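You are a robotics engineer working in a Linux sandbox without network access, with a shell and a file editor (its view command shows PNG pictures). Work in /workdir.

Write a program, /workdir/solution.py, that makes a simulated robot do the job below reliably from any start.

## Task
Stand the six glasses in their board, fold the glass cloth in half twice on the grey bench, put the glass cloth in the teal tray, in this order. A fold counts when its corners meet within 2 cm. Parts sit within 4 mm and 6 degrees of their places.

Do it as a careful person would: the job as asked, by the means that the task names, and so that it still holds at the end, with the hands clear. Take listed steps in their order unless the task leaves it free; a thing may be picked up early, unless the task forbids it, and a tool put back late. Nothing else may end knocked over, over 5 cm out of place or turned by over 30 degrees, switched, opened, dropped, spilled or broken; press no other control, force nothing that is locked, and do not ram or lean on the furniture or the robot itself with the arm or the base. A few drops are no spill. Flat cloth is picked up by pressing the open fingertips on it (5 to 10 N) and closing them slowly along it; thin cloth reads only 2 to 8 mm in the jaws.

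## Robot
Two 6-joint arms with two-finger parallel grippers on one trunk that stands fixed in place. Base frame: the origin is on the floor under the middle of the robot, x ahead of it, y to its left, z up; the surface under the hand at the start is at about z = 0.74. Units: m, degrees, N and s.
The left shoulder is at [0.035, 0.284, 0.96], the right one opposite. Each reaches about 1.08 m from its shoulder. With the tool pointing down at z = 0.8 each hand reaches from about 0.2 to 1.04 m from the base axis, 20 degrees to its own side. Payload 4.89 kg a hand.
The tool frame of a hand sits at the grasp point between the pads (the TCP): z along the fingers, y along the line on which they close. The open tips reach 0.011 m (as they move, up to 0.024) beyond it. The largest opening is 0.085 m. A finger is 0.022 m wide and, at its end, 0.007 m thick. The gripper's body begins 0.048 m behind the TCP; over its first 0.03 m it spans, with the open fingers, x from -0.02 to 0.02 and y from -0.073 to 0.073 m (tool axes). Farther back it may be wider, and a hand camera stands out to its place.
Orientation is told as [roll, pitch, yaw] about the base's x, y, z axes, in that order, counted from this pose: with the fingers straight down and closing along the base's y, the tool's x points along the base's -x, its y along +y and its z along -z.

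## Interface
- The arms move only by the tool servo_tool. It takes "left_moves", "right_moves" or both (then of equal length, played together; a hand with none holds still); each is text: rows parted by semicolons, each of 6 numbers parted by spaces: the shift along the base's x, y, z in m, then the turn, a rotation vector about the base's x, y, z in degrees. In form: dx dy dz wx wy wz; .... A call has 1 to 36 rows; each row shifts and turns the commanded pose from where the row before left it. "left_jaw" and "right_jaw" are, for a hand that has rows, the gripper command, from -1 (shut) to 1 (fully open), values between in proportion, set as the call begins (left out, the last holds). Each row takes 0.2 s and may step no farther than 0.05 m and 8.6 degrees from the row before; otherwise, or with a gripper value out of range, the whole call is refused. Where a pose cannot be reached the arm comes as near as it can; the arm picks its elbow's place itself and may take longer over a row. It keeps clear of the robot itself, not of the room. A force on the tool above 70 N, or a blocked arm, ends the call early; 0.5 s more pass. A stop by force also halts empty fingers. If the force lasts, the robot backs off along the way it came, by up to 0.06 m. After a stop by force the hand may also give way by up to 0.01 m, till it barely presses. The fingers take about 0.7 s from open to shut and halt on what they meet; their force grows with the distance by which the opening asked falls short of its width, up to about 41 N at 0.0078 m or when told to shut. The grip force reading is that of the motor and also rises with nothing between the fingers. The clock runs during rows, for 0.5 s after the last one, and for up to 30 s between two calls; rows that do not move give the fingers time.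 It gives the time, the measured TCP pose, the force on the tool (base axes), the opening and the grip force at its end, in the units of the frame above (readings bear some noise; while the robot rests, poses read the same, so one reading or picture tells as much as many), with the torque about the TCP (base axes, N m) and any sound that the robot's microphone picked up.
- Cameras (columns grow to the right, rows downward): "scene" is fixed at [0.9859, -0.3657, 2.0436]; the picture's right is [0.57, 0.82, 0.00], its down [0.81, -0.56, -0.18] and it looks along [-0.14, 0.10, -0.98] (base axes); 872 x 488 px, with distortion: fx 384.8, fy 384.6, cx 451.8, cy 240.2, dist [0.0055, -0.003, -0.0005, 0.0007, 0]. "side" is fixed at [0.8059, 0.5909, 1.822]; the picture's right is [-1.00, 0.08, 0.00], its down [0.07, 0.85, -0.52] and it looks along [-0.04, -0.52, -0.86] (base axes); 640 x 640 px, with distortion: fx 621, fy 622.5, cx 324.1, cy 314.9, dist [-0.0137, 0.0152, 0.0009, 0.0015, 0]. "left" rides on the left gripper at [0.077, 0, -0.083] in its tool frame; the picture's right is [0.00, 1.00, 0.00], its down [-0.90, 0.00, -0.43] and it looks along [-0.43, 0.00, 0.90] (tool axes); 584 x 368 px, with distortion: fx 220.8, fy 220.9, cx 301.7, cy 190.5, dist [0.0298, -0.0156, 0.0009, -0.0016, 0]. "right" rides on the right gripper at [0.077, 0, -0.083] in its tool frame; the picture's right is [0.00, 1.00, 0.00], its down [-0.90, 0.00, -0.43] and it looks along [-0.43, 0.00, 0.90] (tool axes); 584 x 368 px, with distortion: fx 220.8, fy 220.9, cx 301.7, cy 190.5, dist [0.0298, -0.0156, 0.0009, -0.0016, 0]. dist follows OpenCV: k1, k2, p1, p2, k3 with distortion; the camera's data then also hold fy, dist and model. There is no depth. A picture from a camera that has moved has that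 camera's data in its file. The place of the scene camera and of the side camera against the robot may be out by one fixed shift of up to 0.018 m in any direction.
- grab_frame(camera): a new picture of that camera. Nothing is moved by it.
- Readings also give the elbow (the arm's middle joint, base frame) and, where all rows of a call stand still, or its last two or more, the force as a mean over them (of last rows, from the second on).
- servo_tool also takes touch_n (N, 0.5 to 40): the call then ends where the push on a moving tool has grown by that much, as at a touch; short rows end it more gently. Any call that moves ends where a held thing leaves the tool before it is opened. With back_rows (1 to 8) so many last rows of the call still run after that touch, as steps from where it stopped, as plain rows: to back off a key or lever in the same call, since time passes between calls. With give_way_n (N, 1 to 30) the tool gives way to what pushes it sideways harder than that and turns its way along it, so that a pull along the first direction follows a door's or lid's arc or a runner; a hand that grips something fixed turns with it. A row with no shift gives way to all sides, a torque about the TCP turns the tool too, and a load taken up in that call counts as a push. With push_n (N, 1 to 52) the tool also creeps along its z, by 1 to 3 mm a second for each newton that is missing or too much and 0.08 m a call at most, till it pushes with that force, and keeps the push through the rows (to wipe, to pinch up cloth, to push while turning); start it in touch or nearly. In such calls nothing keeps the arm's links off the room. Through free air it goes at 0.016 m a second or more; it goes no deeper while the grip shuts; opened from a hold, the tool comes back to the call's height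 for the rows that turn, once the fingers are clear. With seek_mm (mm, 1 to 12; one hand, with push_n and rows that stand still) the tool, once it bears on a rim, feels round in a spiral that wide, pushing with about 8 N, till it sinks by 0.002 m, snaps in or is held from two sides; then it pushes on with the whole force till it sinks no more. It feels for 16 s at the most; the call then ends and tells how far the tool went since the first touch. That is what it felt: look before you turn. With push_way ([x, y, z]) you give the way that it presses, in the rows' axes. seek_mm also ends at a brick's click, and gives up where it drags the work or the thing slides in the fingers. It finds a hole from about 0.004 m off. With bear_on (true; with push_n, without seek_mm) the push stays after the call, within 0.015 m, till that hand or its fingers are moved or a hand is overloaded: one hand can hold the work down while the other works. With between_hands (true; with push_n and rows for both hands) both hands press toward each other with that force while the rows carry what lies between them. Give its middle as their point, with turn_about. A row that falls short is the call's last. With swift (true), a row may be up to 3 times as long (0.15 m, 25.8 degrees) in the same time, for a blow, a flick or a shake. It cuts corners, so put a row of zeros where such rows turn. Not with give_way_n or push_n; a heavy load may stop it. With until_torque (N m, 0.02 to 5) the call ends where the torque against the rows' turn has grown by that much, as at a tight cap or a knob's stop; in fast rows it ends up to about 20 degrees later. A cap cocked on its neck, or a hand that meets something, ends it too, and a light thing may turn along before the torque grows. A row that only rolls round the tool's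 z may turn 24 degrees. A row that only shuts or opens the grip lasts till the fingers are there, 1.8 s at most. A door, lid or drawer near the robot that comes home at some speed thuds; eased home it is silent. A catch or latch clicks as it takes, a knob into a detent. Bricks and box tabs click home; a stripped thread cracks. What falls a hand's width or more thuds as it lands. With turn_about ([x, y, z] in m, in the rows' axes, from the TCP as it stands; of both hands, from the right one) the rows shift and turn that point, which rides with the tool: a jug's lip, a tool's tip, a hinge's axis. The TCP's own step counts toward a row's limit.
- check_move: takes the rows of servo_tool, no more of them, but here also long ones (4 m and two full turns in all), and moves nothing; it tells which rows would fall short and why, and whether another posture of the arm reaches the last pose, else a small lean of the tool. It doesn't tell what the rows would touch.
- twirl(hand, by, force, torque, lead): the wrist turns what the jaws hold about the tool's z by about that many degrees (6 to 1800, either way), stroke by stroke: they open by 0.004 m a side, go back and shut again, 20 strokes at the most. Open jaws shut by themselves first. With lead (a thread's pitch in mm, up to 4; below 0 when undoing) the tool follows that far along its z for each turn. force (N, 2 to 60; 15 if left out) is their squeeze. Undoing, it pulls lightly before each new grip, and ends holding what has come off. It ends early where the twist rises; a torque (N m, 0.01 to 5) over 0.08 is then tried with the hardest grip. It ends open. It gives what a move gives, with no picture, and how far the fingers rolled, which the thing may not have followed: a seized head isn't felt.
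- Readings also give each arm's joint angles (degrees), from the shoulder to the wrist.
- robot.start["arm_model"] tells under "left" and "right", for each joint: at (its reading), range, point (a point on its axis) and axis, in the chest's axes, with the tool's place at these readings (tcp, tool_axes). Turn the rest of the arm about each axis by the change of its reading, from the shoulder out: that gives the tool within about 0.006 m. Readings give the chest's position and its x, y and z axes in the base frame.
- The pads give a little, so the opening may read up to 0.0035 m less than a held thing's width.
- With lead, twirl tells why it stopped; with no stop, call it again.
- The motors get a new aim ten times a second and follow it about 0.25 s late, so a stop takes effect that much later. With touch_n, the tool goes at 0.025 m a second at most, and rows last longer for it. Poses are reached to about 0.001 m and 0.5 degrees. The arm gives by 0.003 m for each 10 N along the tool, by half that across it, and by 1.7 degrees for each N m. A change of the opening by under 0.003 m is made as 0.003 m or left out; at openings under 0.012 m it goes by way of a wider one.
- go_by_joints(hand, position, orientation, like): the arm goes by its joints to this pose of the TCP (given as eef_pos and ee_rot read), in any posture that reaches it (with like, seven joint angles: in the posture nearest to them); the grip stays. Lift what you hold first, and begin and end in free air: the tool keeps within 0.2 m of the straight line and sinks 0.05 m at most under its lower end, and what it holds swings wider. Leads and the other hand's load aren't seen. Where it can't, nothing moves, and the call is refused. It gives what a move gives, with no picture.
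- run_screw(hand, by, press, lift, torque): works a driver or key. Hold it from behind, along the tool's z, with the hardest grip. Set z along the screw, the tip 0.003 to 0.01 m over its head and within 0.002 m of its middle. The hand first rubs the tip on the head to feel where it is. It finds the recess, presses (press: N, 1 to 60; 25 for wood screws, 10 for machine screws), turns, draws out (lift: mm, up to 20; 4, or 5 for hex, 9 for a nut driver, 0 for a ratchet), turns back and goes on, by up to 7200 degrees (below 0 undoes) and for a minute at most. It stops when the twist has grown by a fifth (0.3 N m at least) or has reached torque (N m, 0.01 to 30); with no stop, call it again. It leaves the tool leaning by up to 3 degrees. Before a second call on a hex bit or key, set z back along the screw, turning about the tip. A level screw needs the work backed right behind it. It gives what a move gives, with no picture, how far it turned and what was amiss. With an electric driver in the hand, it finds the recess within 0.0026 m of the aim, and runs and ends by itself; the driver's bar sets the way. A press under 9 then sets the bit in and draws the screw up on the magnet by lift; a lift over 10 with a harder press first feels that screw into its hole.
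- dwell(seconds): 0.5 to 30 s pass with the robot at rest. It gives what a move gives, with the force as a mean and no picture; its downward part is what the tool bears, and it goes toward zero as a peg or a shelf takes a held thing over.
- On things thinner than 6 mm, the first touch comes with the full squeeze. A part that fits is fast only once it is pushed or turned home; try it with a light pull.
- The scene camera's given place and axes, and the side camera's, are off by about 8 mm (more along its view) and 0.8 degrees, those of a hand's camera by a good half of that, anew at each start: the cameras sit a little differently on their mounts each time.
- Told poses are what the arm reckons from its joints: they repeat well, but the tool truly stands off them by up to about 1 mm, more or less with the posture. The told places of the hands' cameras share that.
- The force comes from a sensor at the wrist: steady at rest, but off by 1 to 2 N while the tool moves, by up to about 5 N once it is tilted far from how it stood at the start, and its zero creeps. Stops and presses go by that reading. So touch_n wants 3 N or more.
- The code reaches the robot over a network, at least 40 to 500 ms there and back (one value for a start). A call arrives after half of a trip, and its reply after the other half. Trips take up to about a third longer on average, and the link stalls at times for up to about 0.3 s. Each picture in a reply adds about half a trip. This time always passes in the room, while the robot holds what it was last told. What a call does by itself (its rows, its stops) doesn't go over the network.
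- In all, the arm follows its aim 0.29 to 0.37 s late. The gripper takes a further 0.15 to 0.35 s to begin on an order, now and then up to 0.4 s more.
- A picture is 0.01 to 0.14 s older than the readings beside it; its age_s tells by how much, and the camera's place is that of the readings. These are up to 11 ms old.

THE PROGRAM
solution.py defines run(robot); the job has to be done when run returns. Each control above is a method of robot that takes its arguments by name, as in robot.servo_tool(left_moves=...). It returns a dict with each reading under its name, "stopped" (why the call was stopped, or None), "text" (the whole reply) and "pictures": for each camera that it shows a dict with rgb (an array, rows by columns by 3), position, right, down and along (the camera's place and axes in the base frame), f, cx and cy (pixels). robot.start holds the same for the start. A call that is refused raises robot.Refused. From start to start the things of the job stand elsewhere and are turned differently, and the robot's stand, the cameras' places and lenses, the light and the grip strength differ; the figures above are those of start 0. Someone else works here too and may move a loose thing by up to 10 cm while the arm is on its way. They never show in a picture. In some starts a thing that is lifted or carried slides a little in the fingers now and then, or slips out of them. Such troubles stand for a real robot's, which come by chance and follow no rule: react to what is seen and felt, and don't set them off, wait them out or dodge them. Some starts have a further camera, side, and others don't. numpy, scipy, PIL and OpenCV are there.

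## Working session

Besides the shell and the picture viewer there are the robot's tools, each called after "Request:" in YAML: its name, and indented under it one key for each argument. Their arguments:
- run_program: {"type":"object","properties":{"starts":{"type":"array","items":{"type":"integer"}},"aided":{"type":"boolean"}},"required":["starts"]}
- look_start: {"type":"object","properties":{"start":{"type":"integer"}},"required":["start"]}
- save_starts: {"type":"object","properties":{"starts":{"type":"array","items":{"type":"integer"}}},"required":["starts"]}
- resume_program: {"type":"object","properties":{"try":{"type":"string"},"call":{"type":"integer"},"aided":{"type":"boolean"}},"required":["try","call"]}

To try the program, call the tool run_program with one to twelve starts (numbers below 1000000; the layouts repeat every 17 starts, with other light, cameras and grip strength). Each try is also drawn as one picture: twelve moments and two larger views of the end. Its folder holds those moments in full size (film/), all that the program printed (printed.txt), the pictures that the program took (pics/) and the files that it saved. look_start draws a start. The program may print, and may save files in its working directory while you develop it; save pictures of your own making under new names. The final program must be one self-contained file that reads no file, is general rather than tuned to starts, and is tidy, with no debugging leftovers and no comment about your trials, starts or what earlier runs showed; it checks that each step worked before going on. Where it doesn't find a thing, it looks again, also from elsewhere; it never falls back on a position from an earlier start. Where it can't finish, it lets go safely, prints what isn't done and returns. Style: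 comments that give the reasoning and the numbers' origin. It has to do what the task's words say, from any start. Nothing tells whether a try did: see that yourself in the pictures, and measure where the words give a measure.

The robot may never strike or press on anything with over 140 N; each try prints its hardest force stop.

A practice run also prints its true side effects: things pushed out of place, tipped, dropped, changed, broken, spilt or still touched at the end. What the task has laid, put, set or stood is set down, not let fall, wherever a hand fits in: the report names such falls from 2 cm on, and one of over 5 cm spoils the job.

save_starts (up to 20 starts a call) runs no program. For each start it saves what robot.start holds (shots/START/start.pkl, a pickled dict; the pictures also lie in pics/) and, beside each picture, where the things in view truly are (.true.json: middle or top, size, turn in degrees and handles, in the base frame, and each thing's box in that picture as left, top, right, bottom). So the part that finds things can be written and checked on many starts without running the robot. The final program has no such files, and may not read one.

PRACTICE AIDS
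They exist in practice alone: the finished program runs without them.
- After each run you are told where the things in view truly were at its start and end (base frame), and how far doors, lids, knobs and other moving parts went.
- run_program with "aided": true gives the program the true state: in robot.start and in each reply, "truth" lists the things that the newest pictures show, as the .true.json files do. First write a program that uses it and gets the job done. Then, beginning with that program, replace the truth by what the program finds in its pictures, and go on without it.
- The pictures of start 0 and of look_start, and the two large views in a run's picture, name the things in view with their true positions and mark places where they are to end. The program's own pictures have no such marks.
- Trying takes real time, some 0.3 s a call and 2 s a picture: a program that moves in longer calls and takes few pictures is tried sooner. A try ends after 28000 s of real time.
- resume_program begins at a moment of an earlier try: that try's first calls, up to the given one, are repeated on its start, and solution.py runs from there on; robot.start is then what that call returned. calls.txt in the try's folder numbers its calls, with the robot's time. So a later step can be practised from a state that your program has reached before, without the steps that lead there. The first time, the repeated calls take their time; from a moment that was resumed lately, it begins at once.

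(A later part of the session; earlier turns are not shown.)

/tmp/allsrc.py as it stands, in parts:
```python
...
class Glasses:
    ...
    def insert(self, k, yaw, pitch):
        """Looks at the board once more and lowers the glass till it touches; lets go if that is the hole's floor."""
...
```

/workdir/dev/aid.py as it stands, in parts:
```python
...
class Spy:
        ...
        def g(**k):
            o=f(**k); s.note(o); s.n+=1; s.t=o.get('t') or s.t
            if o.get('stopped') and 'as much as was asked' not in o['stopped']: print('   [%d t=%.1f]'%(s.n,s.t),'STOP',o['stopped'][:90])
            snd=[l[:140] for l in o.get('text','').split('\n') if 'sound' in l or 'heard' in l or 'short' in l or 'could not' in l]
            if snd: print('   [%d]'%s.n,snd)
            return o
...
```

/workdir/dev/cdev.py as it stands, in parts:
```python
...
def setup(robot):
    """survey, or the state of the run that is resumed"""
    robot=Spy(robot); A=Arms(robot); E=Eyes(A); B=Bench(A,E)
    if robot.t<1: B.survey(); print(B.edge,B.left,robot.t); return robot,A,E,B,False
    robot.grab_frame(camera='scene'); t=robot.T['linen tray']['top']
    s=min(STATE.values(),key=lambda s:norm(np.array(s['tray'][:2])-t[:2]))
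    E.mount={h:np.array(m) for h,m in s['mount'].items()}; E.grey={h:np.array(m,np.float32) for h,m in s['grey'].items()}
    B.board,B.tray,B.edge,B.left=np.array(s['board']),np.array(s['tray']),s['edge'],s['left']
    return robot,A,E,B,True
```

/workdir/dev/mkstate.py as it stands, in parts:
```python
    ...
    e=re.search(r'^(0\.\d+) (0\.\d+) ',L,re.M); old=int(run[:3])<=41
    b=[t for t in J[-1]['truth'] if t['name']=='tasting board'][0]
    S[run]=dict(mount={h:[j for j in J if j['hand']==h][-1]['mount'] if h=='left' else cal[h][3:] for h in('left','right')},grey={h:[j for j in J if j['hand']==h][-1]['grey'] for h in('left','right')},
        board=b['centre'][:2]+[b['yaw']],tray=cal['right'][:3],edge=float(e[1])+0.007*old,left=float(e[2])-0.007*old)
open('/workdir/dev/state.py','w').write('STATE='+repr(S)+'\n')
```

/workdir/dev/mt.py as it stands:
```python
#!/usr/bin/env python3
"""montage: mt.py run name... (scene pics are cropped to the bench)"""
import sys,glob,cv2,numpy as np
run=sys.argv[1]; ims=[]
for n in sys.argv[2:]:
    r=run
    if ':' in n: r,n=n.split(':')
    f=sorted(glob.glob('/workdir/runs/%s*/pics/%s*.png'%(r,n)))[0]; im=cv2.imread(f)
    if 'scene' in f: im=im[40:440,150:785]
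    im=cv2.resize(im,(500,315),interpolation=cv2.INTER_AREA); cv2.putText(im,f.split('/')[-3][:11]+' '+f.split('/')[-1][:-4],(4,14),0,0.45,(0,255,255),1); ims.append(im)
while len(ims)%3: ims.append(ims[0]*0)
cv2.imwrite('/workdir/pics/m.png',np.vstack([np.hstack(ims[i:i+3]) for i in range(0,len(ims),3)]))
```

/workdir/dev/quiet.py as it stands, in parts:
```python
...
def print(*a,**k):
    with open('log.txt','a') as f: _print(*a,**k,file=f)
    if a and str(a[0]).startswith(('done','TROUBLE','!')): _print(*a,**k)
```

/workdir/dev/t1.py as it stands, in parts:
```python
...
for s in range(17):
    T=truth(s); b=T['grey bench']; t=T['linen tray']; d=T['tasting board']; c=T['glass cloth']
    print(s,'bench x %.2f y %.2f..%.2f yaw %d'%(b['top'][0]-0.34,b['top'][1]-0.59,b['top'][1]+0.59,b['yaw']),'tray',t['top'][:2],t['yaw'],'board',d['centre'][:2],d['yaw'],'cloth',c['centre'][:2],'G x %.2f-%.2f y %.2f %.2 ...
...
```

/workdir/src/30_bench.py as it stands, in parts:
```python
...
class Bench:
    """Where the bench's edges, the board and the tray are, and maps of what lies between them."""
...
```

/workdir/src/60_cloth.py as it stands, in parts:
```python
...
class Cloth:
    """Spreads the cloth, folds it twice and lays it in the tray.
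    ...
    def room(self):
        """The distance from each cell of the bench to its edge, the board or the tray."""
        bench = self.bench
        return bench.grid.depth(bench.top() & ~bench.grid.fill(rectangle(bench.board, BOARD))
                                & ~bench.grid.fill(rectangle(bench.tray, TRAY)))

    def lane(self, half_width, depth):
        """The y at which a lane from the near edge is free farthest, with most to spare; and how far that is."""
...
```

```bash
cd /workdir; for s in 17 19 20 22 23 26 33; do echo "== $s"; sed -n '/GLASSES/,$p' runs/045_start$s/log.txt | grep -vE 'flat\?|GLASSES|moved|done|TROUBLE' | awk '/span/{l=$0;next} {if(l){print l;l=""} print}' | sed 's/ real=[0-9]*//; s/0\.//g; s/, /,/g; s/\([0-9]\.[0-9]\)[0-9]*/\1/g'| cut -c1-130; done
```

```text
== 17
[117 t=205] found [[655,-058,755],[741,-105,742],[697,-145,794],[507,-246,744]] open 26 top 8 
  corner [ 509 -246] [ 5358 -2378] 16.9
  pinch right 0 mm 9.6 N
  pinch right 4.1 mm 9.4 N
[133 t=244] tail [[615,-086,741],[471,-132,744],[808,-171,741],[842,-278,978]] open 36 top 978 
  tail [ 4843 -1297] [ 5049 -1456] 11248538939073 3589270865035176
!mishap there is no room to pinch the cloth
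[148 t=273] found [[654,-027,741],[64,031,741],[607,-099,741],[631,-255,741]] open 27 top 792 
  corner [5265 0495] [5508 0402] -285388899114507
  pinch right 4.4 mm 8.0 N
   [156 t=295.3] STOP stopped in row 18 (right hand): the held thing left the tool; the commanded pose is now th
!mishap stopped in row 18 (right hand): the held thing left the tool; the commanded pose is now the measured one
== 19
[125 t=198] found [[606,121,758],[689,069,742],[659,037,802],[529,-084,741]] open 24 top 802 
  corner [594 126] [6026 0962] -73.8
  pinch right 7.7 mm 8.9 N
[136 t=227] tail [[79,-176,957],[8,-158,865],[513,-068,741],[633,-033,741]] open 28 top 987 
  tail [ 514  -0642] [ 5419 -0669] 96.5 27234629107638625
  pinch left 2.4 mm 8.4 N
  span 417 pull 1.8
[158 t=261] taut [[546,-064,1.0],[507,-003,95],[537,409,1.0],[547,232,853]] open 13 top 1.0 
!mishap the hands do not hold the corners that they should
[170 t=281] found [[59,-088,747],[592,013,741],[577,343,744],[589,218,741]] open 29 top 795 
  corner [ 5965 -089 ] [ 588 -054] -76.3
  pinch right 6.4 mm 8.8 N
[180 t=307] tail [[796,-176,965],[745,-131,848],[516,-065,741],[667,012,745]] open 22 top 993 
  tail [ 5185 -0642] [ 5544 -0733] 74.7 2681384506091756
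  pinch left 4.5 mm 8.0 N
  span 398 pull 1.6
[201 t=342] taut [[547,-059,1.0],[538,014,961],[538,397,1.0],[557,251,865]] open 15 top 1.1 
!mishap the hands do not hold the corners that they should
== 20
[117 t=224] found [[799,018,756],[896,-015,742],[862,-078,783],[759,-196,742]] open 27 top 805 
  corner [ 9465 -093 ] [ 9198 -1014] 17.4
  pinch right 1.1 mm 7.3 N
  pinch right 3.3 mm 8.0 N
[133 t=267] tail [[633,0,741],[759,-109,741],[849,-149,968],[744,-185,741]] open 23 top 978 
  tail [ 6313 -0037] [ 6545 -0272] 85.7 3065331460239086
  pinch left 2.2 mm 8.0 N
  span 423 pull 2.1
[153 t=302] taut [[644,29,1.0],[646,094,912],[649,-111,1.0],[577,-047,833]] open 14 top 1.0 
!mishap the hands do not hold the corners that they should
[165 t=324] found [[707,262,741],[74,1,741],[721,-103,754],[618,-031,747]] open 28 top 773 
  corner [ 692  -1815] [ 6848 -1422] -79.5
  pinch right 2.2 mm 8.0 N
[176 t=359] tail [[589,-026,741],[672,-148,741],[899,-175,936],[751,-243,742]] open 26 top 965 
  tail [ 5893 -0277] [ 6268 -0607] 532861272429151 3265861452988963
  pinch left 6.3 mm 6.5 N
  span 425 pull 1.5
[196 t=398] taut [[638,295,1.0],[636,116,911],[662,-133,1.0],[595,-056,823]] open 15 top 1.0 
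!mishap the hands do not hold the corners that they should
== 22
[125 t=196] found [[79,032,752],[822,-057,742],[776,-072,796],[632,-12,741]] open 24 top 798 
  corner [ 836 -114] [ 7989 -102 ] -17.9
  pinch right 6.0 mm 9.5 N
[135 t=218] tail [[656,-216,741],[824,-235,808],[8,-262,999],[738,-26,743]] open 15 top 999 
  tail [ 6563 -2142] [ 6843 -215 ] 94.6 17479797699316746
  pinch left 2.4 mm 8.2 N
  span 322 pull 1.6
[153 t=250] taut [[588,151,1.0],[623,-102,952],[589,-175,1.1],[576,039,1.0]] open 17 top 1.1 
!mishap the hands do not hold the corners that they should
[165 t=269] found [[62,158,745],[741,-069,743],[678,-197,762],[584,032,741]] open 3 top 784 
  corner [ 74   -0705] [ 714  -0712] 1.6
  pinch right 1.3 mm 9.2 N
!mishap the cloth slipped from the fingers
== 23
[117 t=220] found [[635,-05,754],[726,-095,742],[684,-134,787],[541,-268,749]] open 26 top 805 
  corner [ 7635 -1365] [ 7385 -1436] 15.8
  pinch right 8.1 mm 7.9 N
[129 t=253] tail [[503,-071,742],[632,-211,741],[716,-248,962],[643,-237,741]] open 28 top 971 
  tail [ 5025 -0707] [ 525  -0857] 94.9 3148318268698245
  pinch left 2.0 mm 8.0 N
  span 434 pull 1.6
[149 t=289] taut [[539,295,1.0],[543,087,879],[529,-103,1.0],[522,-044,814]] open 11 top 1.0 
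!mishap the hands do not hold the corners that they should
[161 t=312] found [[585,228,75],[632,061,742],[612,-139,784],[527,-096,741]] open 32 top 784 
  corner [ 588 -2  ] [ 5824 -1715] -78.9
  pinch right 3.9 mm 7.6 N
[171 t=344] tail [[478,-085,75],[623,-111,741],[795,-212,935],[673,-287,742]] open 26 top 966 
  tail [ 477  -0842] [ 5023 -0903] 98.0 330028365954963
  pinch left 2.8 mm 8.4 N
  span 440 pull 1.7
[190 t=382] taut [[539,297,1.0],[549,102,876],[552,-142,1.0],[523,-047,832]] open 11 top 1.0 
  lane y 054 free 284 depth 249 of 278 roll 0
[194 t=394] drawn [[688,295,761],[532,105,741],[708,-146,77],[476,-036,742]] open 47 top 776 
[199 t=403] found [[671,271,747],[533,107,741],[732,-126,756],[475,-035,742]] open 52 top 768 
  flaps [[[533,11],[717,-187]],[[473,-034],[681,272]]] [66 68] 370 103.2
!mishap there is no room to pinch the cloth
== 26
[117 t=208] found [[714,-016,759],[785,-084,742],[727,-116,787],[61,-21,741]] open 26 top 794 
  corner [ 8165 -134 ] [ 7856 -137 ] 5.5
  pinch right 3.5 mm 7.9 N
[127 t=235] tail [[579,-101,75],[712,-206,743],[806,-268,982],[684,-258,747]] open 25 top 982 
  tail [ 5796 -1027] [ 608  -1309] 69.2 32259752482742315
  pinch left 2.3 mm 7.9 N
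  span 414 pull 2.1
[145 t=263] taut [[596,213,1.0],[598,012,891],[604,-182,1.0],[542,-112,835]] open 14 top 1.0 
!mishap the hands do not hold the corners that they should
[157 t=283] found [[634,196,752],[702,03,743],[675,-171,761],[537,-087,749]] open 3 top 787 
  corner [ 5355 -0835] [ 5615 -0829] 1.2
  pinch right 2.0 mm 9.3 N
[168 t=311] tail [[59,-174,741],[478,-224,741],[841,-234,741],[824,-334,971]] open 32 top 971 
  tail [ 4836 -2212] [ 5055 -2353] 107.0 3487306078819014
!mishap there is no room to pinch the cloth
== 33
[218 t=409] found [[662,-109,753],[755,-137,742],[72,-196,793],[595,-318,741]] open 25 top 806 
  corner [ 6515 -1045] [ 6659 -1353] -65.0
  pinch right 7.6 mm 9.3 N
[229 t=438] tail [[877,-328,945],[864,-314,855],[678,-125,742],[733,-191,741]] open 18 top 984 
  tail [ 678  -1262] [ 6999 -1421] 96.8 2567133243897353
  pinch left 2.5 mm 7.4 N
  span 422 pull 1.8
[253 t=477] taut [[631,-27,1.0],[621,-179,931],[637,206,1.0],[644,023,858]] open 13 top 1.0 
!mishap the hands do not hold the corners that they should
[265 t=497] found [[693,-242,741],[651,-143,741],[673,184,755],[624,035,747]] open 28 top 791 
  corner [ 696  -2415] [ 6911 -216 ] -79.1
  pinch right 7.9 mm 8.8 N
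[275 t=524] tail [[881,-322,963],[854,-337,866],[661,-129,755],[725,-165,741]] open 21 top 989 
  tail [ 66   -1352] [ 6808 -1509] 93.5 26453869369512
  pinch left 2.5 mm 7.2 N
  span 428 pull 1.8
[299 t=562] taut [[636,-27,1.0],[623,-173,946],[639,213,1.0],[644,039,856]] open 14 top 1.1 
!mishap the hands do not hold the corners that they should
```

```bash
cd /workdir; cat > dev/cl.sh <<'E'
#!/bin/bash
# compact cloth log
for d in "$@"; do echo "== $d"; f=$(ls -d /workdir/runs/$d | head -1)/log.txt; (grep -q GLASSES $f && sed -n '/GLASSES/,$p' $f || cat $f) | grep -vE "${X:-GLASSES|done|TROUBLE}" | awk '/span/{l=$0;next} {if(l){print l;l=""} print}' | python3 -c "
import sys,re
for l in sys.stdin:
    l=re.sub(r' real=\d+','',l.rstrip()); l=re.sub(r'(?<![\d.])(-?[01]\.\d+)(?![\d.]* ?(N|mm|cm2|come))',lambda m:'%d'%round(1000*float(m.group(1))),l) if not re.search('pull|err|moved|flaps',l) else l
    l=re.sub(r'(\d\.\d)\d{4,}',r'\1',l); l=re.sub(r'\s+',' ',l).replace(', ',',').replace('[ ','[')
    print(l[:${W:-150}])"; done
E
chmod +x dev/cl.sh; dev/cl.sh 045_start30 045_start31
```

```text
== 045_start30
[142 t=218] found [[661,115,752],[726,56,742],[669,1,787],[541,-53,743]] open 260 top 799
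 flat? crooked 54 depth 0..0.180 width [0. 0. 0. 136 202 217 245 233 229]
 corner [648 122] [653 94] -81.0
 moved? gone 0.0 come 0.0 cm2
 pinch right 4.4 mm 8.9 N
[154 t=248] tail [[764,-222,958],[788,-190,855],[506,-104,741],[608,-75,741]] open 340 top 975
 tail [505 -103] [532 -103] 99.4 281
 moved? gone 0.0 come 0.0 cm2
 pinch left 2.7 mm 8.5 N
 span 0.442 pull 1.7
[178 t=287] taut [[551,-265,1067],[517,-174,930],[538,227,1077],[545,60,842]] open 120 top 1086
 lane y -22 free 207 depth 197 of 278 roll 0
[182 t=298] drawn [[638,-259,741],[577,-176,744],[634,225,754],[496,69,741]] open 370 top 767
[187 t=306] found [[651,-259,746],[581,-183,744],[626,202,741],[499,68,741]] open 390 top 771
 flaps [[[0.499,0.068],[0.684,-0.266]],[[0.582,-0.182],[0.63,0.197]]] [-1. 0.84] 0.383 100.6
 moved? gone 0.0 come 0.0 cm2
 pinch left 3.7 mm 9.0 N right 2.0 mm 9.0 N
 span 0.361 pull 1.6
[201 t=327] taut [[543,-219,823],[523,-199,1050],[523,208,1064],[531,171,849]] open 140 top 1083
 lane y -10 free 683 depth 304 of 304 roll 0
[205 t=338] drawn [[505,-219,742],[721,-195,747],[719,204,754],[549,213,741]] open 770 top 764
[210 t=346] found [[506,-220,742],[713,-203,743],[717,198,746],[549,213,741]] open 790 top 767
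 flat? crooked 8 depth 229..0.259 width [422 420 423 426 428 430 432 434 436]
[210 t=346] line err across/along [-4.9 4.3] [-6.6 9.3] open 0.79 top 0.767
 moved? gone 0.0 come 0.4 cm2
 pinch left 3.7 mm 8.4 N right 4.8 mm 8.6 N
[219 t=364] hung [[659,-236,808],[670,-201,763],[727,213,796],[683,195,786]] open 170 top 917
 lane y -10 free 683 depth 187 of 187 roll 30
[223 t=374] drawn gaps [-38 25 1]@[520 -234] [3 23 1]@[508 198] open 510 top 767
[228 t=382] found gaps [-38 26 1]@[520 -234] [4 23 1]@[507 198] open 520 top 764
 oversize [-1. 2. 7. 10. 13. 16. 19. 22. -29.] [19. 9. 4. 7. 10. 13. 14. 17. 19. 19. 17. 15. 10. 1. -8.]
[229 t=386] centre err along -4.2 across -25.1 open 0.52 top 0.764
 moved? gone 0.0 come 9.9 cm2
 pinch right 11.6 mm 7.3 N
[237 t=399] hung gaps [-14 10 18]@[521 -17] [62 198 1]@[524 -97] open 140 top 990
 lane y -30 free 683 depth 256 of 256 roll 30
[241 t=411] drawn gaps [31 -11 9]@[506 -95] [-14 -25 23]@[393 24] open 270 top 779
[246 t=420] partly gaps [32 -12 8]@[506 -95] [-14 -25 22]@[392 23] open 280 top 775
[255 t=431] found gaps [32 -12 8]@[506 -95] [-14 -25 22]@[392 23] open 280 top 775
!mishap the second fold is askew
[264 t=442] found gaps [32 -12 8]@[506 -95] [-14 -25 22]@[392 23] open 280 top 775
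 flat? crooked 46 depth 0..0.158 width [0. 0. 0. 0. 258 291 298 296 252]
 corner [723 -76] [698 -61] -32.1
 moved? gone 0.0 come 0.0 cm2
 pinch right 3.1 mm 8.6 N
[274 t=465] tail [[720,-290,792],[739,-75,741],[679,-28,741],[717,-232,809]] open 170 top 977
 tail [680 -85] [688 -133 ] 44.5 146
 [277] ['left hand out of reach,approached as far as the arm can: row 11 (row 11: the arm would meet the other arm; short by 15 m and 5.0 degrees']
 moved? gone 0.0 come 85.1 cm2
 [279] ['left hand out of reach,approached as far as the arm can: row 1 (row 1: the arm would meet the other arm; short by 9 m and 1000 degrees)']
 [280] ['left hand out of reach,approached as far as the arm can: row 1 (row 1: the arm would meet the other arm; short by 6 m and 0 degrees)']
 [281] ["left hand out of reach,approached as far as the arm can: row 1 (row 1: the arm would meet the robot's body; short by 0 m and 0 degrees)"]
 pinch left 0.0 mm 0.4 N
 [286] ['left hand out of reach,approached as far as the arm can: row 1 (row 1: the arm would meet the other arm; short by 7 m and 0 degrees)']
 pinch left 0.0 mm 0.1 N
 [293] ['left hand out of reach,approached as far as the arm can: row 3 (row 3: the arm would meet the other arm; short by 11 m and 0 degrees)']
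 pinch left 2.0 mm 7.6 N
 [297] ['left hand out of reach,approached as far as the arm can: row 4 (row 4: the arm would meet the other arm; short by 18 m and 0 degrees)']
 span 0.348 pull 1.8
[311 t=515] taut [[668,-214,854],[811,-223,742],[720,-38,752],[736,-229,860]] open 150 top 1038
!mishap the hands do not hold the corners that they should
 [312] ['right hand out of reach,approached as far as the arm can: row 9 (row 9: joint 3 at its end (1 is at the shoulder); short by 23 m and 0']
 [314] ['left hand out of reach,approached as far as the arm can: row 1 (row 1: the arm would meet the other arm; short by 5 m and 0 degrees)','right 
== 045_start31
[146 t=265] found [[751,1,750],[813,-79,742],[763,-105,784],[615,-157,741]] open 250 top 797
 flat? crooked 45 depth 0..0.172 width [0. 0. 0. 133 170 214 230 248 234]
 corner [746 3 ] [745 -28 ] 89.4
 moved? gone 0.0 come 11.6 cm2
 pinch right 4.4 mm 8.3 N
[157 t=294] tail [[818,-321,952],[855,-277,858],[567,-167,741],[638,-158,766]] open 230 top 986
 tail [568 -164] [594 -167] 102.2 284
 moved? gone 0.0 come 1.2 cm2
 pinch left 2.0 mm 9.2 N
 span 0.445 pull 1.8
[181 t=331] taut [[571,-266,1063],[566,-180,924],[586,220,1079],[604,124,1100]] open 200 top 1100
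 lane y -30 free 291 depth 243 of 278 roll 0
[185 t=344] drawn [[715,-269,749],[612,-168,744],[729,218,758],[739,126,778]] open 320 top 782
[190 t=353] found [[716,-268,754],[610,-162,744],[727,212,757],[743,123,771]] open 360 top 778
 flaps [[[0.65,0.119],[0.723,-0.274]],[[0.609,-0.162],[0.732,0.213]]] [-1. 0.47] 0.395 97.7
 moved? gone 0.0 come 13.5 cm2
 pinch left 6.4 mm 7.2 N right 2.0 mm 8.2 N
 span 0.357 pull 2.0
[203 t=379] taut [[639,-289,848],[572,-282,1056],[572,122,1071],[623,62,1050]] open 180 top 1092
 lane y -94 free 319 depth 269 of 304 roll 0
[207 t=391] drawn [[557,-283,741],[738,-277,742],[741,124,751],[770,77,741]] open 490 top 772
[212 t=399] found [[558,-283,741],[736,-280,742],[729,120,747],[770,78,741]] open 510 top 773
 flat? crooked 24 depth 0..0.236 width [180 227 277 372 389 416 441 378 285]
 corner [782 -302] [766 -282] -51.5
 moved? gone 0.0 come 0.0 cm2
 pinch right 2.7 mm 8.1 N
[222 t=431] tail [[852,-301,765],[799,-293,950],[544,-272,747],[488,-168,741]] open 370 top 978
 tail [489 -165] [516 -167] 101.0 355
 moved? gone 0.0 come 0.0 cm2
 pinch left 0.0 mm 7.4 N
 pinch left 1.6 mm 8.7 N
 span 0.468 pull 1.6
[247 t=472] taut [[601,-159,897],[576,-246,1061],[565,121,987],[586,224,1050]] open 250 top 1090
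 lane y -30 free 291 depth 248 of 278 roll 0
[251 t=484] drawn [[556,-158,741],[734,-237,742],[644,118,749],[730,226,741]] open 510 top 784
[256 t=493] found [[555,-161,741],[734,-236,742],[630,112,749],[717,220,741]] open 550 top 772
 flaps [[[0.631,0.111],[0.744,-0.283]],[[0.553,-0.162],[0.721,0.221]]] [0.99 -0.98] 0.410 94.7
 moved? gone 0.0 come 16.0 cm2
 pinch left 2.4 mm 7.5 N right 2.4 mm 8.1 N
 span 0.391 pull 4.9
[271 t=518] taut [[592,-330,889],[587,-282,1067],[583,121,1074],[581,92,817]] open 120 top 1106
 lane y -94 free 319 depth 269 of 304 roll 0
[275 t=530] drawn [[602,-328,741],[755,-274,746],[753,121,754],[544,100,741]] open 710 top 785
[280 t=538] found [[601,-328,741],[767,-272,749],[739,118,750],[544,100,741]] open 740 top 761
 flat? crooked 8 depth 193..0.242 width [436 416 418 428 432 434 434 436 438]
 moved? gone 0.0 come 9.3 cm2
 pinch left 2.0 mm 8.4 N right 6.4 mm 7.9 N
 span 0.407 pull 4.3
[292 t=563] taut [[587,-321,1061],[607,-285,837],[603,119,817],[578,115,1059]] open 90 top 1082
 lane y -94 free 319 depth 269 of 304 roll 0
[296 t=575] drawn [[756,-313,741],[536,-305,741],[530,120,747],[745,116,742]] open 800 top 761
!mishap the cloth does not lie open
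[307 t=590] found [[750,-307,753],[536,-305,741],[529,121,747],[743,117,743]] open 830 top 759
 flat? crooked 4 depth 248..0.256 width [437 438 439 437 437 437 438 437 434]
[307 t=590] line err across/along [-3.3 -1.7] [-2.7 -10.5] open 0.83 top 0.759
 moved? gone 0.0 come 12.6 cm2
 pinch left 4.8 mm 8.7 N right 2.7 mm 8.2 N
[316 t=609] hung gaps [6 -8 1]@[700 -302] [26 -17 22]@[698 110 ] open 140 top 919
 lane y -30 free 291 depth 187 of 187 roll 20
[320 t=619] drawn gaps [-2 6 1]@[549 -240 ] [-11 4 5]@[560 192] open 480 top 764
[325 t=628] found gaps [3 -6 0]@[550 -240] [-11 4 5]@[558 192] open 490 top 762
 oversize [-4. 1. 4. 4. 5. 5. 8. 7. 7.] [4. 5. 4. 5. 5. 7. 7. 7. 5. 5. 4. 2. 2. 4. 2.]
[326 t=632] centre err along -2.1 across -16.0 open 0.49 top 0.762
 moved? gone 0.0 come 9.8 cm2
 pinch right 3.6 mm 8.0 N
[334 t=648] hung x[2 0 -18 17] y[-4 -9 17 -3] z[3 10 2 -15] 3D 44 2D 40 at [565 -20 781] open 70 top 1001
 lane y -30 free 339 depth 256 of 256 roll 30
[338 t=661] drawn x[8 6 7 -19] y[-3 -3 -26 32] z[2 -1 1 -1] 3D 64 2D 64 at [548 -86 742] open 270 top 793
[343 t=670] found x[7 6 6 -19] y[-3 -3 -26 32] z[2 -1 1 -1] 3D 63 2D 63 at [548 -86 742] open 290 top 771
 oversize [13. 18. 22. 26. 30. 30. 32. 7. 5.] [9. 10. 12. 13. 14. 15. 16. 18. 18. 21. 22. 22. 23. 24. 25.]
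 moved? gone 0.0 come 3.7 cm2
 pinch right 5.2 mm 8.0 N
 pinch right 4.4 mm 8.5 N
 [361 t=707.1] STOP stopped in row 2 (right hand): the held thing left the tool; the commanded pose is now the
 pinch right 6.8 mm 9.9 N
```

```bash
cd /workdir; ls runs/045_start30/pics | grep png | tail -48 | head -30 | tr '\n' ' '; echo; ls runs/045_start31/pics | grep png | tail -56 | tr '\n' ' '
```

```text
153_left.png 155_left.png 157_left.png 159_left.png 161_left.png 162_right.png 165_left.png 166_right.png 169_right.png 173_right.png 183_scene.png 185_left.png 187_left.png 209_scene.png 213_scene.png 217_left.png 218_right.png 220_left.png 221_right.png 233_scene.png 237_scene.png 241_left.png 242_right.png 244_left.png 245_right.png 252_scene.png 256_scene.png 260_left.png 261_right.png 264_right.png 
165_left.png 167_left.png 169_left.png 170_right.png 172_left.png 173_right.png 177_right.png 180_right.png 190_scene.png 192_left.png 194_left.png 216_scene.png 220_scene.png 224_left.png 225_right.png 227_left.png 228_right.png 239_scene.png 243_scene.png 247_left.png 248_right.png 251_right.png 259_scene.png 261_left.png 263_left.png 285_scene.png 289_scene.png 293_left.png 294_right.png 296_left.png 297_right.png 310_scene.png 314_scene.png 318_left.png 319_right.png 321_left.png 322_right.png 332_scene.png 336_scene.png 340_left.png 341_right.png 343_left.png 344_right.png 346_left.png 347_right.png 349_left.png 350_right.png 357_scene.png 361_scene.png 365_left.png 366_right.png 369_right.png 375_scene.png 379_scene.png 384_right.png 386_right.png 
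```

```bash
cd /workdir; python3 dev/mt.py 045_start31 224 247 293 318 340 341 365 369 384 045_start30:217 045_start30:241 045_start30:260
```

```text
(no output)
```

View /workdir/pics/m.png

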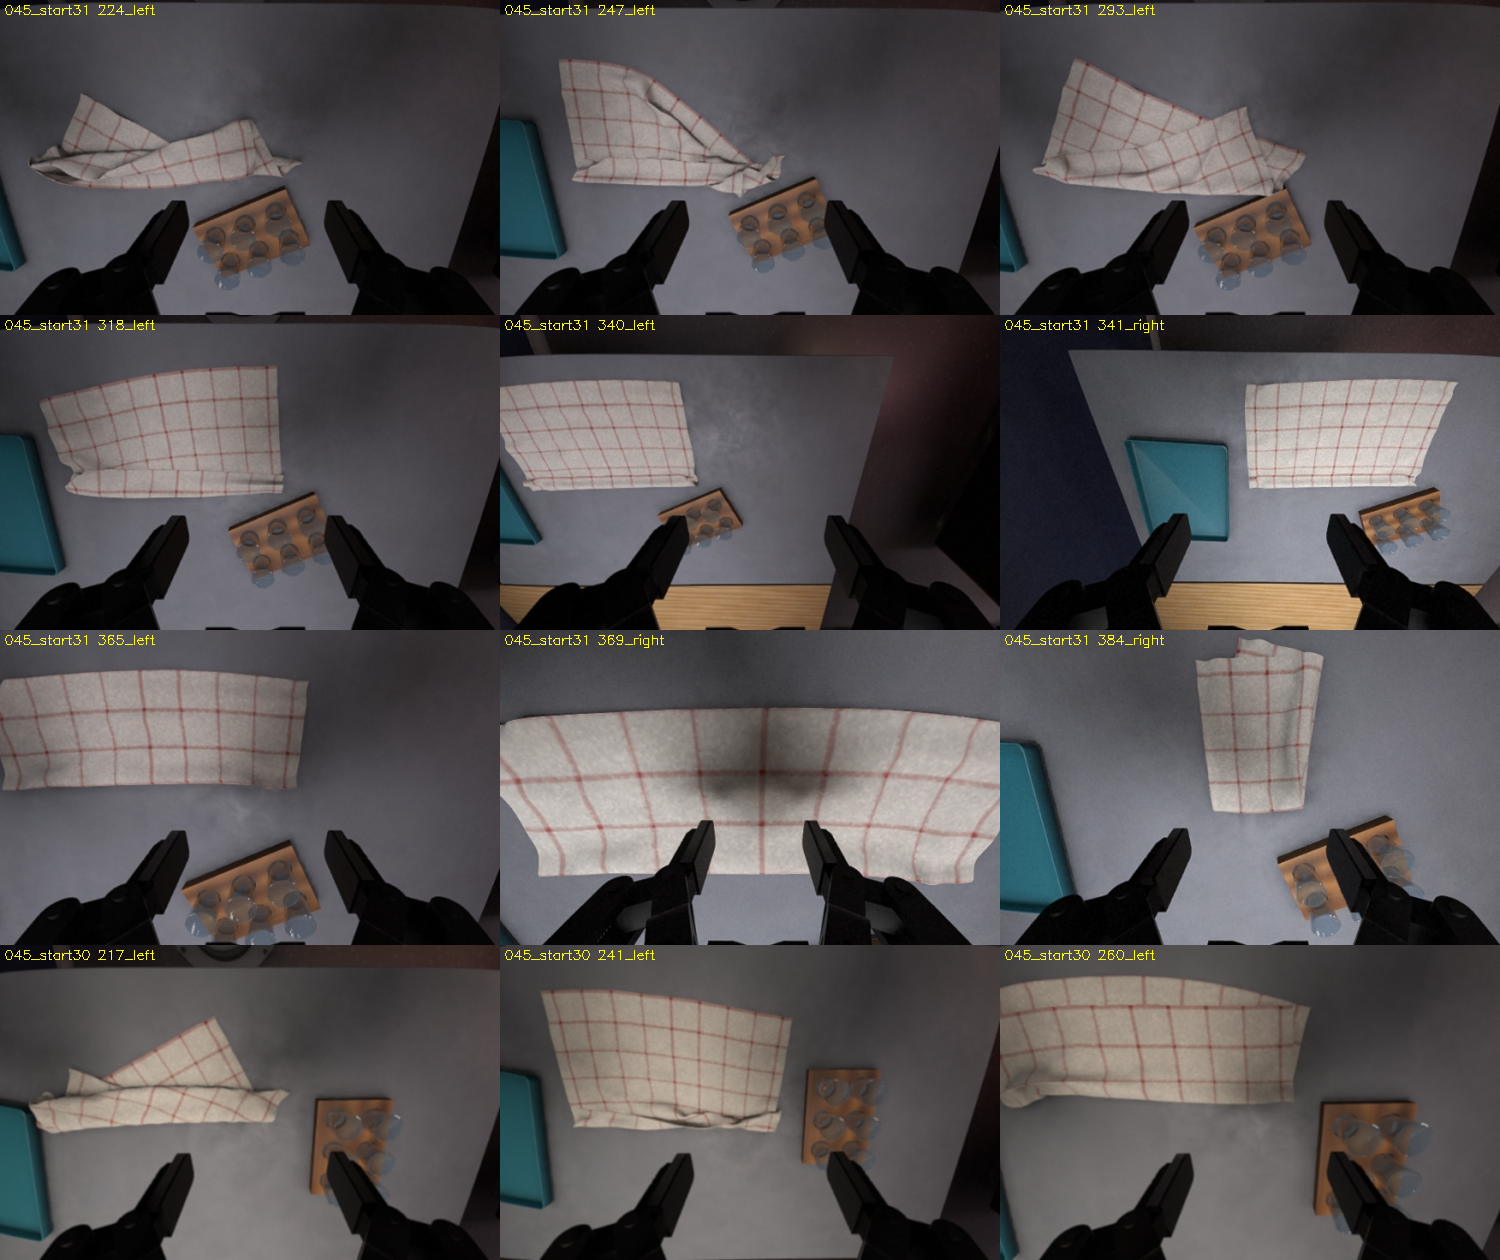

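```bash
cd /workdir; for s in 17 19 20 22 23 26 30 31 33; do grep -oE '^\[[0-9]+ t=[0-9]+ real=[0-9]+' runs/045_start$s/log.txt | sed -n '1p;$p' | tr '\n' ' '; ls -l --time-style=+%H:%M runs/045_start$s/log.txt | awk '{print $6}'; done; nproc; uptime
```

```text
[117 t=205 real=300 [148 t=273 real=520 02:24
[125 t=198 real=274 [201 t=342 real=774 02:28
[117 t=224 real=298 [196 t=398 real=820 02:29
[125 t=196 real=306 [165 t=269 real=624 02:25
[117 t=220 real=289 [199 t=403 real=831 02:28
[117 t=208 real=313 [168 t=311 real=697 02:26
[142 t=218 real=320 [311 t=515 real=1229 02:36
[146 t=265 real=357 [343 t=670 real=2177 02:56
[218 t=409 real=532 [299 t=562 real=962 02:31
2
 02:59:24 up  5:58,  0 users,  load average: 0.14, 0.05, 0.01
```

```bash
cd /workdir; python3 - <<'E'
import cv2,numpy as np
f=['runs/045_start31/pics/180_right.png','runs/045_start31/pics/386_right.png','runs/045_start30/pics/244_left.png','runs/045_start30/pics/264_right.png']
I=[cv2.resize(cv2.imread(x)[:300,20:564],None,fx=1.45,fy=1.45,interpolation=cv2.INTER_CUBIC) for x in f]
cv2.imwrite('pics/m.png',np.vstack([np.hstack(I[:2]),np.hstack(I[2:])]))
E
```

```text
(no output)
```

View /workdir/pics/m.png

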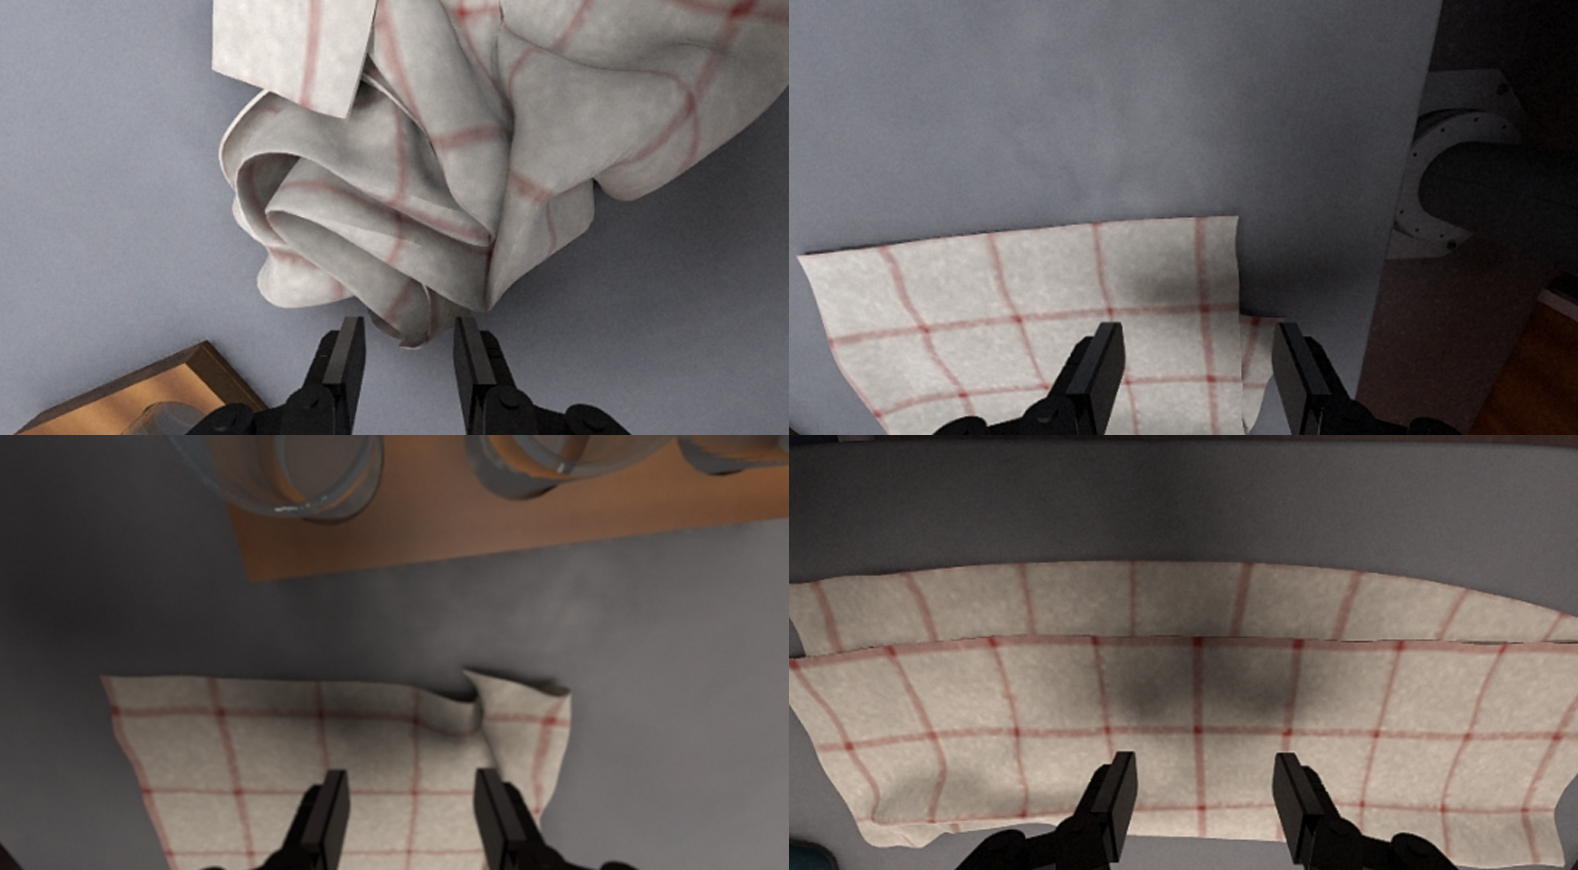

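```bash
cd /workdir; cat dev/lib.py | head -40; cat > /tmp/lay.py <<'E'
import sys; sys.path.insert(0,'/workdir/dev')
from lib import *
import json,glob
def layout(s):
    T={}
    for f in glob.glob('/workdir/shots/%d/pics/*.true.json'%s):
        d=json.load(open(f))
        for t in (d if isinstance(d,list) else d['things']): T[t['name']]=t
    B=Bench(None,None); b=T['tasting board']; t=T['linen tray']; g=T['grey bench']['top']
    B.board=np.array([*b['centre'][:2],b['yaw']]); B.tray=np.array([*t['top'][:2],t['yaw']]); B.edge=g[0]-0.34; B.left=g[1]+0.59
    return B
if __name__=='__main__':
  ims=[]
  for s in range(17):
    B=layout(s); C=Cloth(None,None,B)
    print(s,'edge %.2f'%B.edge,'W',np.round(C.lane(0.261,0.28),3),'flat',np.round(C.lane(0.216,0.3),3),'tail',np.round(C.lane(0.1,0.33),3))
    R=C.room()>0; im=np.dstack([R*200]*3).astype(np.uint8)[35:240,10:400]; im=np.ascontiguousarray(im[::-1,::-1]); cv2.putText(im,str(s),(5,20),0,0.6,(0,255,255),2); ims.append(im)
  ims+=[ims[0]*0]*3
  cv2.imwrite('/workdir/pics/m.png',np.vstack([np.hstack(ims[i:i+4]) for i in range(0,20,4)]))
E
cp /tmp/lay.py dev/lay.py; python3 dev/lay.py
```

```text
import glob,json,pickle,os,sys
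_src=''.join(open(f).read() for f in sorted(glob.glob('/workdir/src/[0-8]*.py')))
open('/tmp/allsrc.py','w').write(_src); exec(compile(_src,'/tmp/allsrc.py','exec'))
np.set_printoptions(precision=4,suppress=True,linewidth=160)
def loadpic(f):
    p=json.load(open(f[:-4]+'.json')); p['rgb']=cv2.imread(f)[...,::-1].copy(); return p
def looks(run,mount=True,only=None):
    """views of a run, as the program saw them"""
    d=glob.glob('/workdir/runs/'+run)[0]; out=[]
    F={h:[f for f in sorted(glob.glob(d+'/pics/*_%s.png'%h),key=lambda x:int(os.path.basename(x).split('_')[0])) if '/000_' not in f] for h in HANDS}
    J=[json.loads(l) for l in open(d+'/looks.jsonl')]
    for h in HANDS:
        mine=[j for j in J if j['hand']==h]
        for j,f in zip(mine,F[h][len(F[h])-len(mine):]): j['file']=f
    for j in J:
        if only is not None and j['n'] not in only: continue
        f=j['file']
        v=View(j['hand'],loadpic(f),np.array(j['tool']),j['opening'])
        if mount: v.set_mount(np.array(j['mount']))
        v.develop(np.array(j['grey'],np.float32)); v.j=j; v.file=f; v.n=j['n']; out.append(v)
    return out
def truth(s):
    T={}; G=[]
    for c in ('scene','side','left','right'):
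        for t in json.load(open(f'/workdir/shots/{s%17}/pics/000_{c}.true.json'))['things']:
            if t['name']=='tasting glass':
                if t['centre'] not in G: G.append(t['centre'])
            else: T[t['name']]=t
    T['glasses']=np.array(G); return T
def save(f,img): cv2.imwrite('/workdir/pics/'+f,np.clip(img,0,255).astype(np.uint8)[...,::-1] if img.ndim==3 else np.clip(img,0,255).astype(np.uint8))
def tile(ims,cols):
    ims=[np.dstack([i]*3) if i.ndim==2 else i for i in ims]
    H=max(i.shape[0] for i in ims); W=max(i.shape[1] for i in ims); rows=(len(ims)+cols-1)//cols
    M=np.zeros((rows*H,cols*W,3),np.float32)
    for k,i in enumerate(ims): M[k//cols*H:k//cols*H+i.shape[0],k%cols*W:k%cols*W+i.shape[1]]=i
    return M
0 edge 0.49 W [0.05  0.288] flat [0.006 0.288] tail [-0.094  0.684]
1 edge 0.44 W [0.006 0.322] flat [-0.03   0.322] tail [0.27  0.686]
2 edge 0.44 W [0.19  0.278] flat [0.146 0.278] tail [0.03  0.686]
3 edge 0.54 W [0.066 0.334] flat [0.066 0.686] tail [-0.022  0.686]
4 edge 0.54 W [0.022 0.218] flat [-0.03   0.686] tail [-0.03   0.686]
5 edge 0.49 W [-0.018  0.3  ] flat [-0.026  0.684] tail [-0.03   0.684]
6 edge 0.44 W [0.082 0.282] flat [0.038 0.282] tail [-0.03   0.686]
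7 edge 0.44 W [0.094 0.322] flat [0.05  0.326] tail [-0.03   0.686]
8 edge 0.59 W [0.13  0.416] flat [0.086 0.416] tail [-0.03   0.684]
9 edge 0.49 W [-0.006  0.356] flat [-0.03   0.356] tail [-0.042  0.684]
10 edge 0.44 W [-0.03  0.33] flat [-0.03  0.33] tail [-0.138  0.686]
11 edge 0.54 W [0.094 0.266] flat [0.05  0.266] tail [-0.03   0.686]
12 edge 0.44 W [-0.066  0.346] flat [-0.066  0.686] tail [-0.03   0.686]
13 edge 0.44 W [-0.034  0.238] flat [0.006 0.686] tail [-0.03   0.686]
14 edge 0.49 W [0.006 0.284] flat [-0.058  0.296] tail [-0.15   0.684]
15 edge 0.59 W [0.214 0.344] flat [0.17  0.344] tail [0.054 0.684]
16 edge 0.54 W [-0.01   0.274] flat [-0.03   0.274] tail [0.282 0.686]
```

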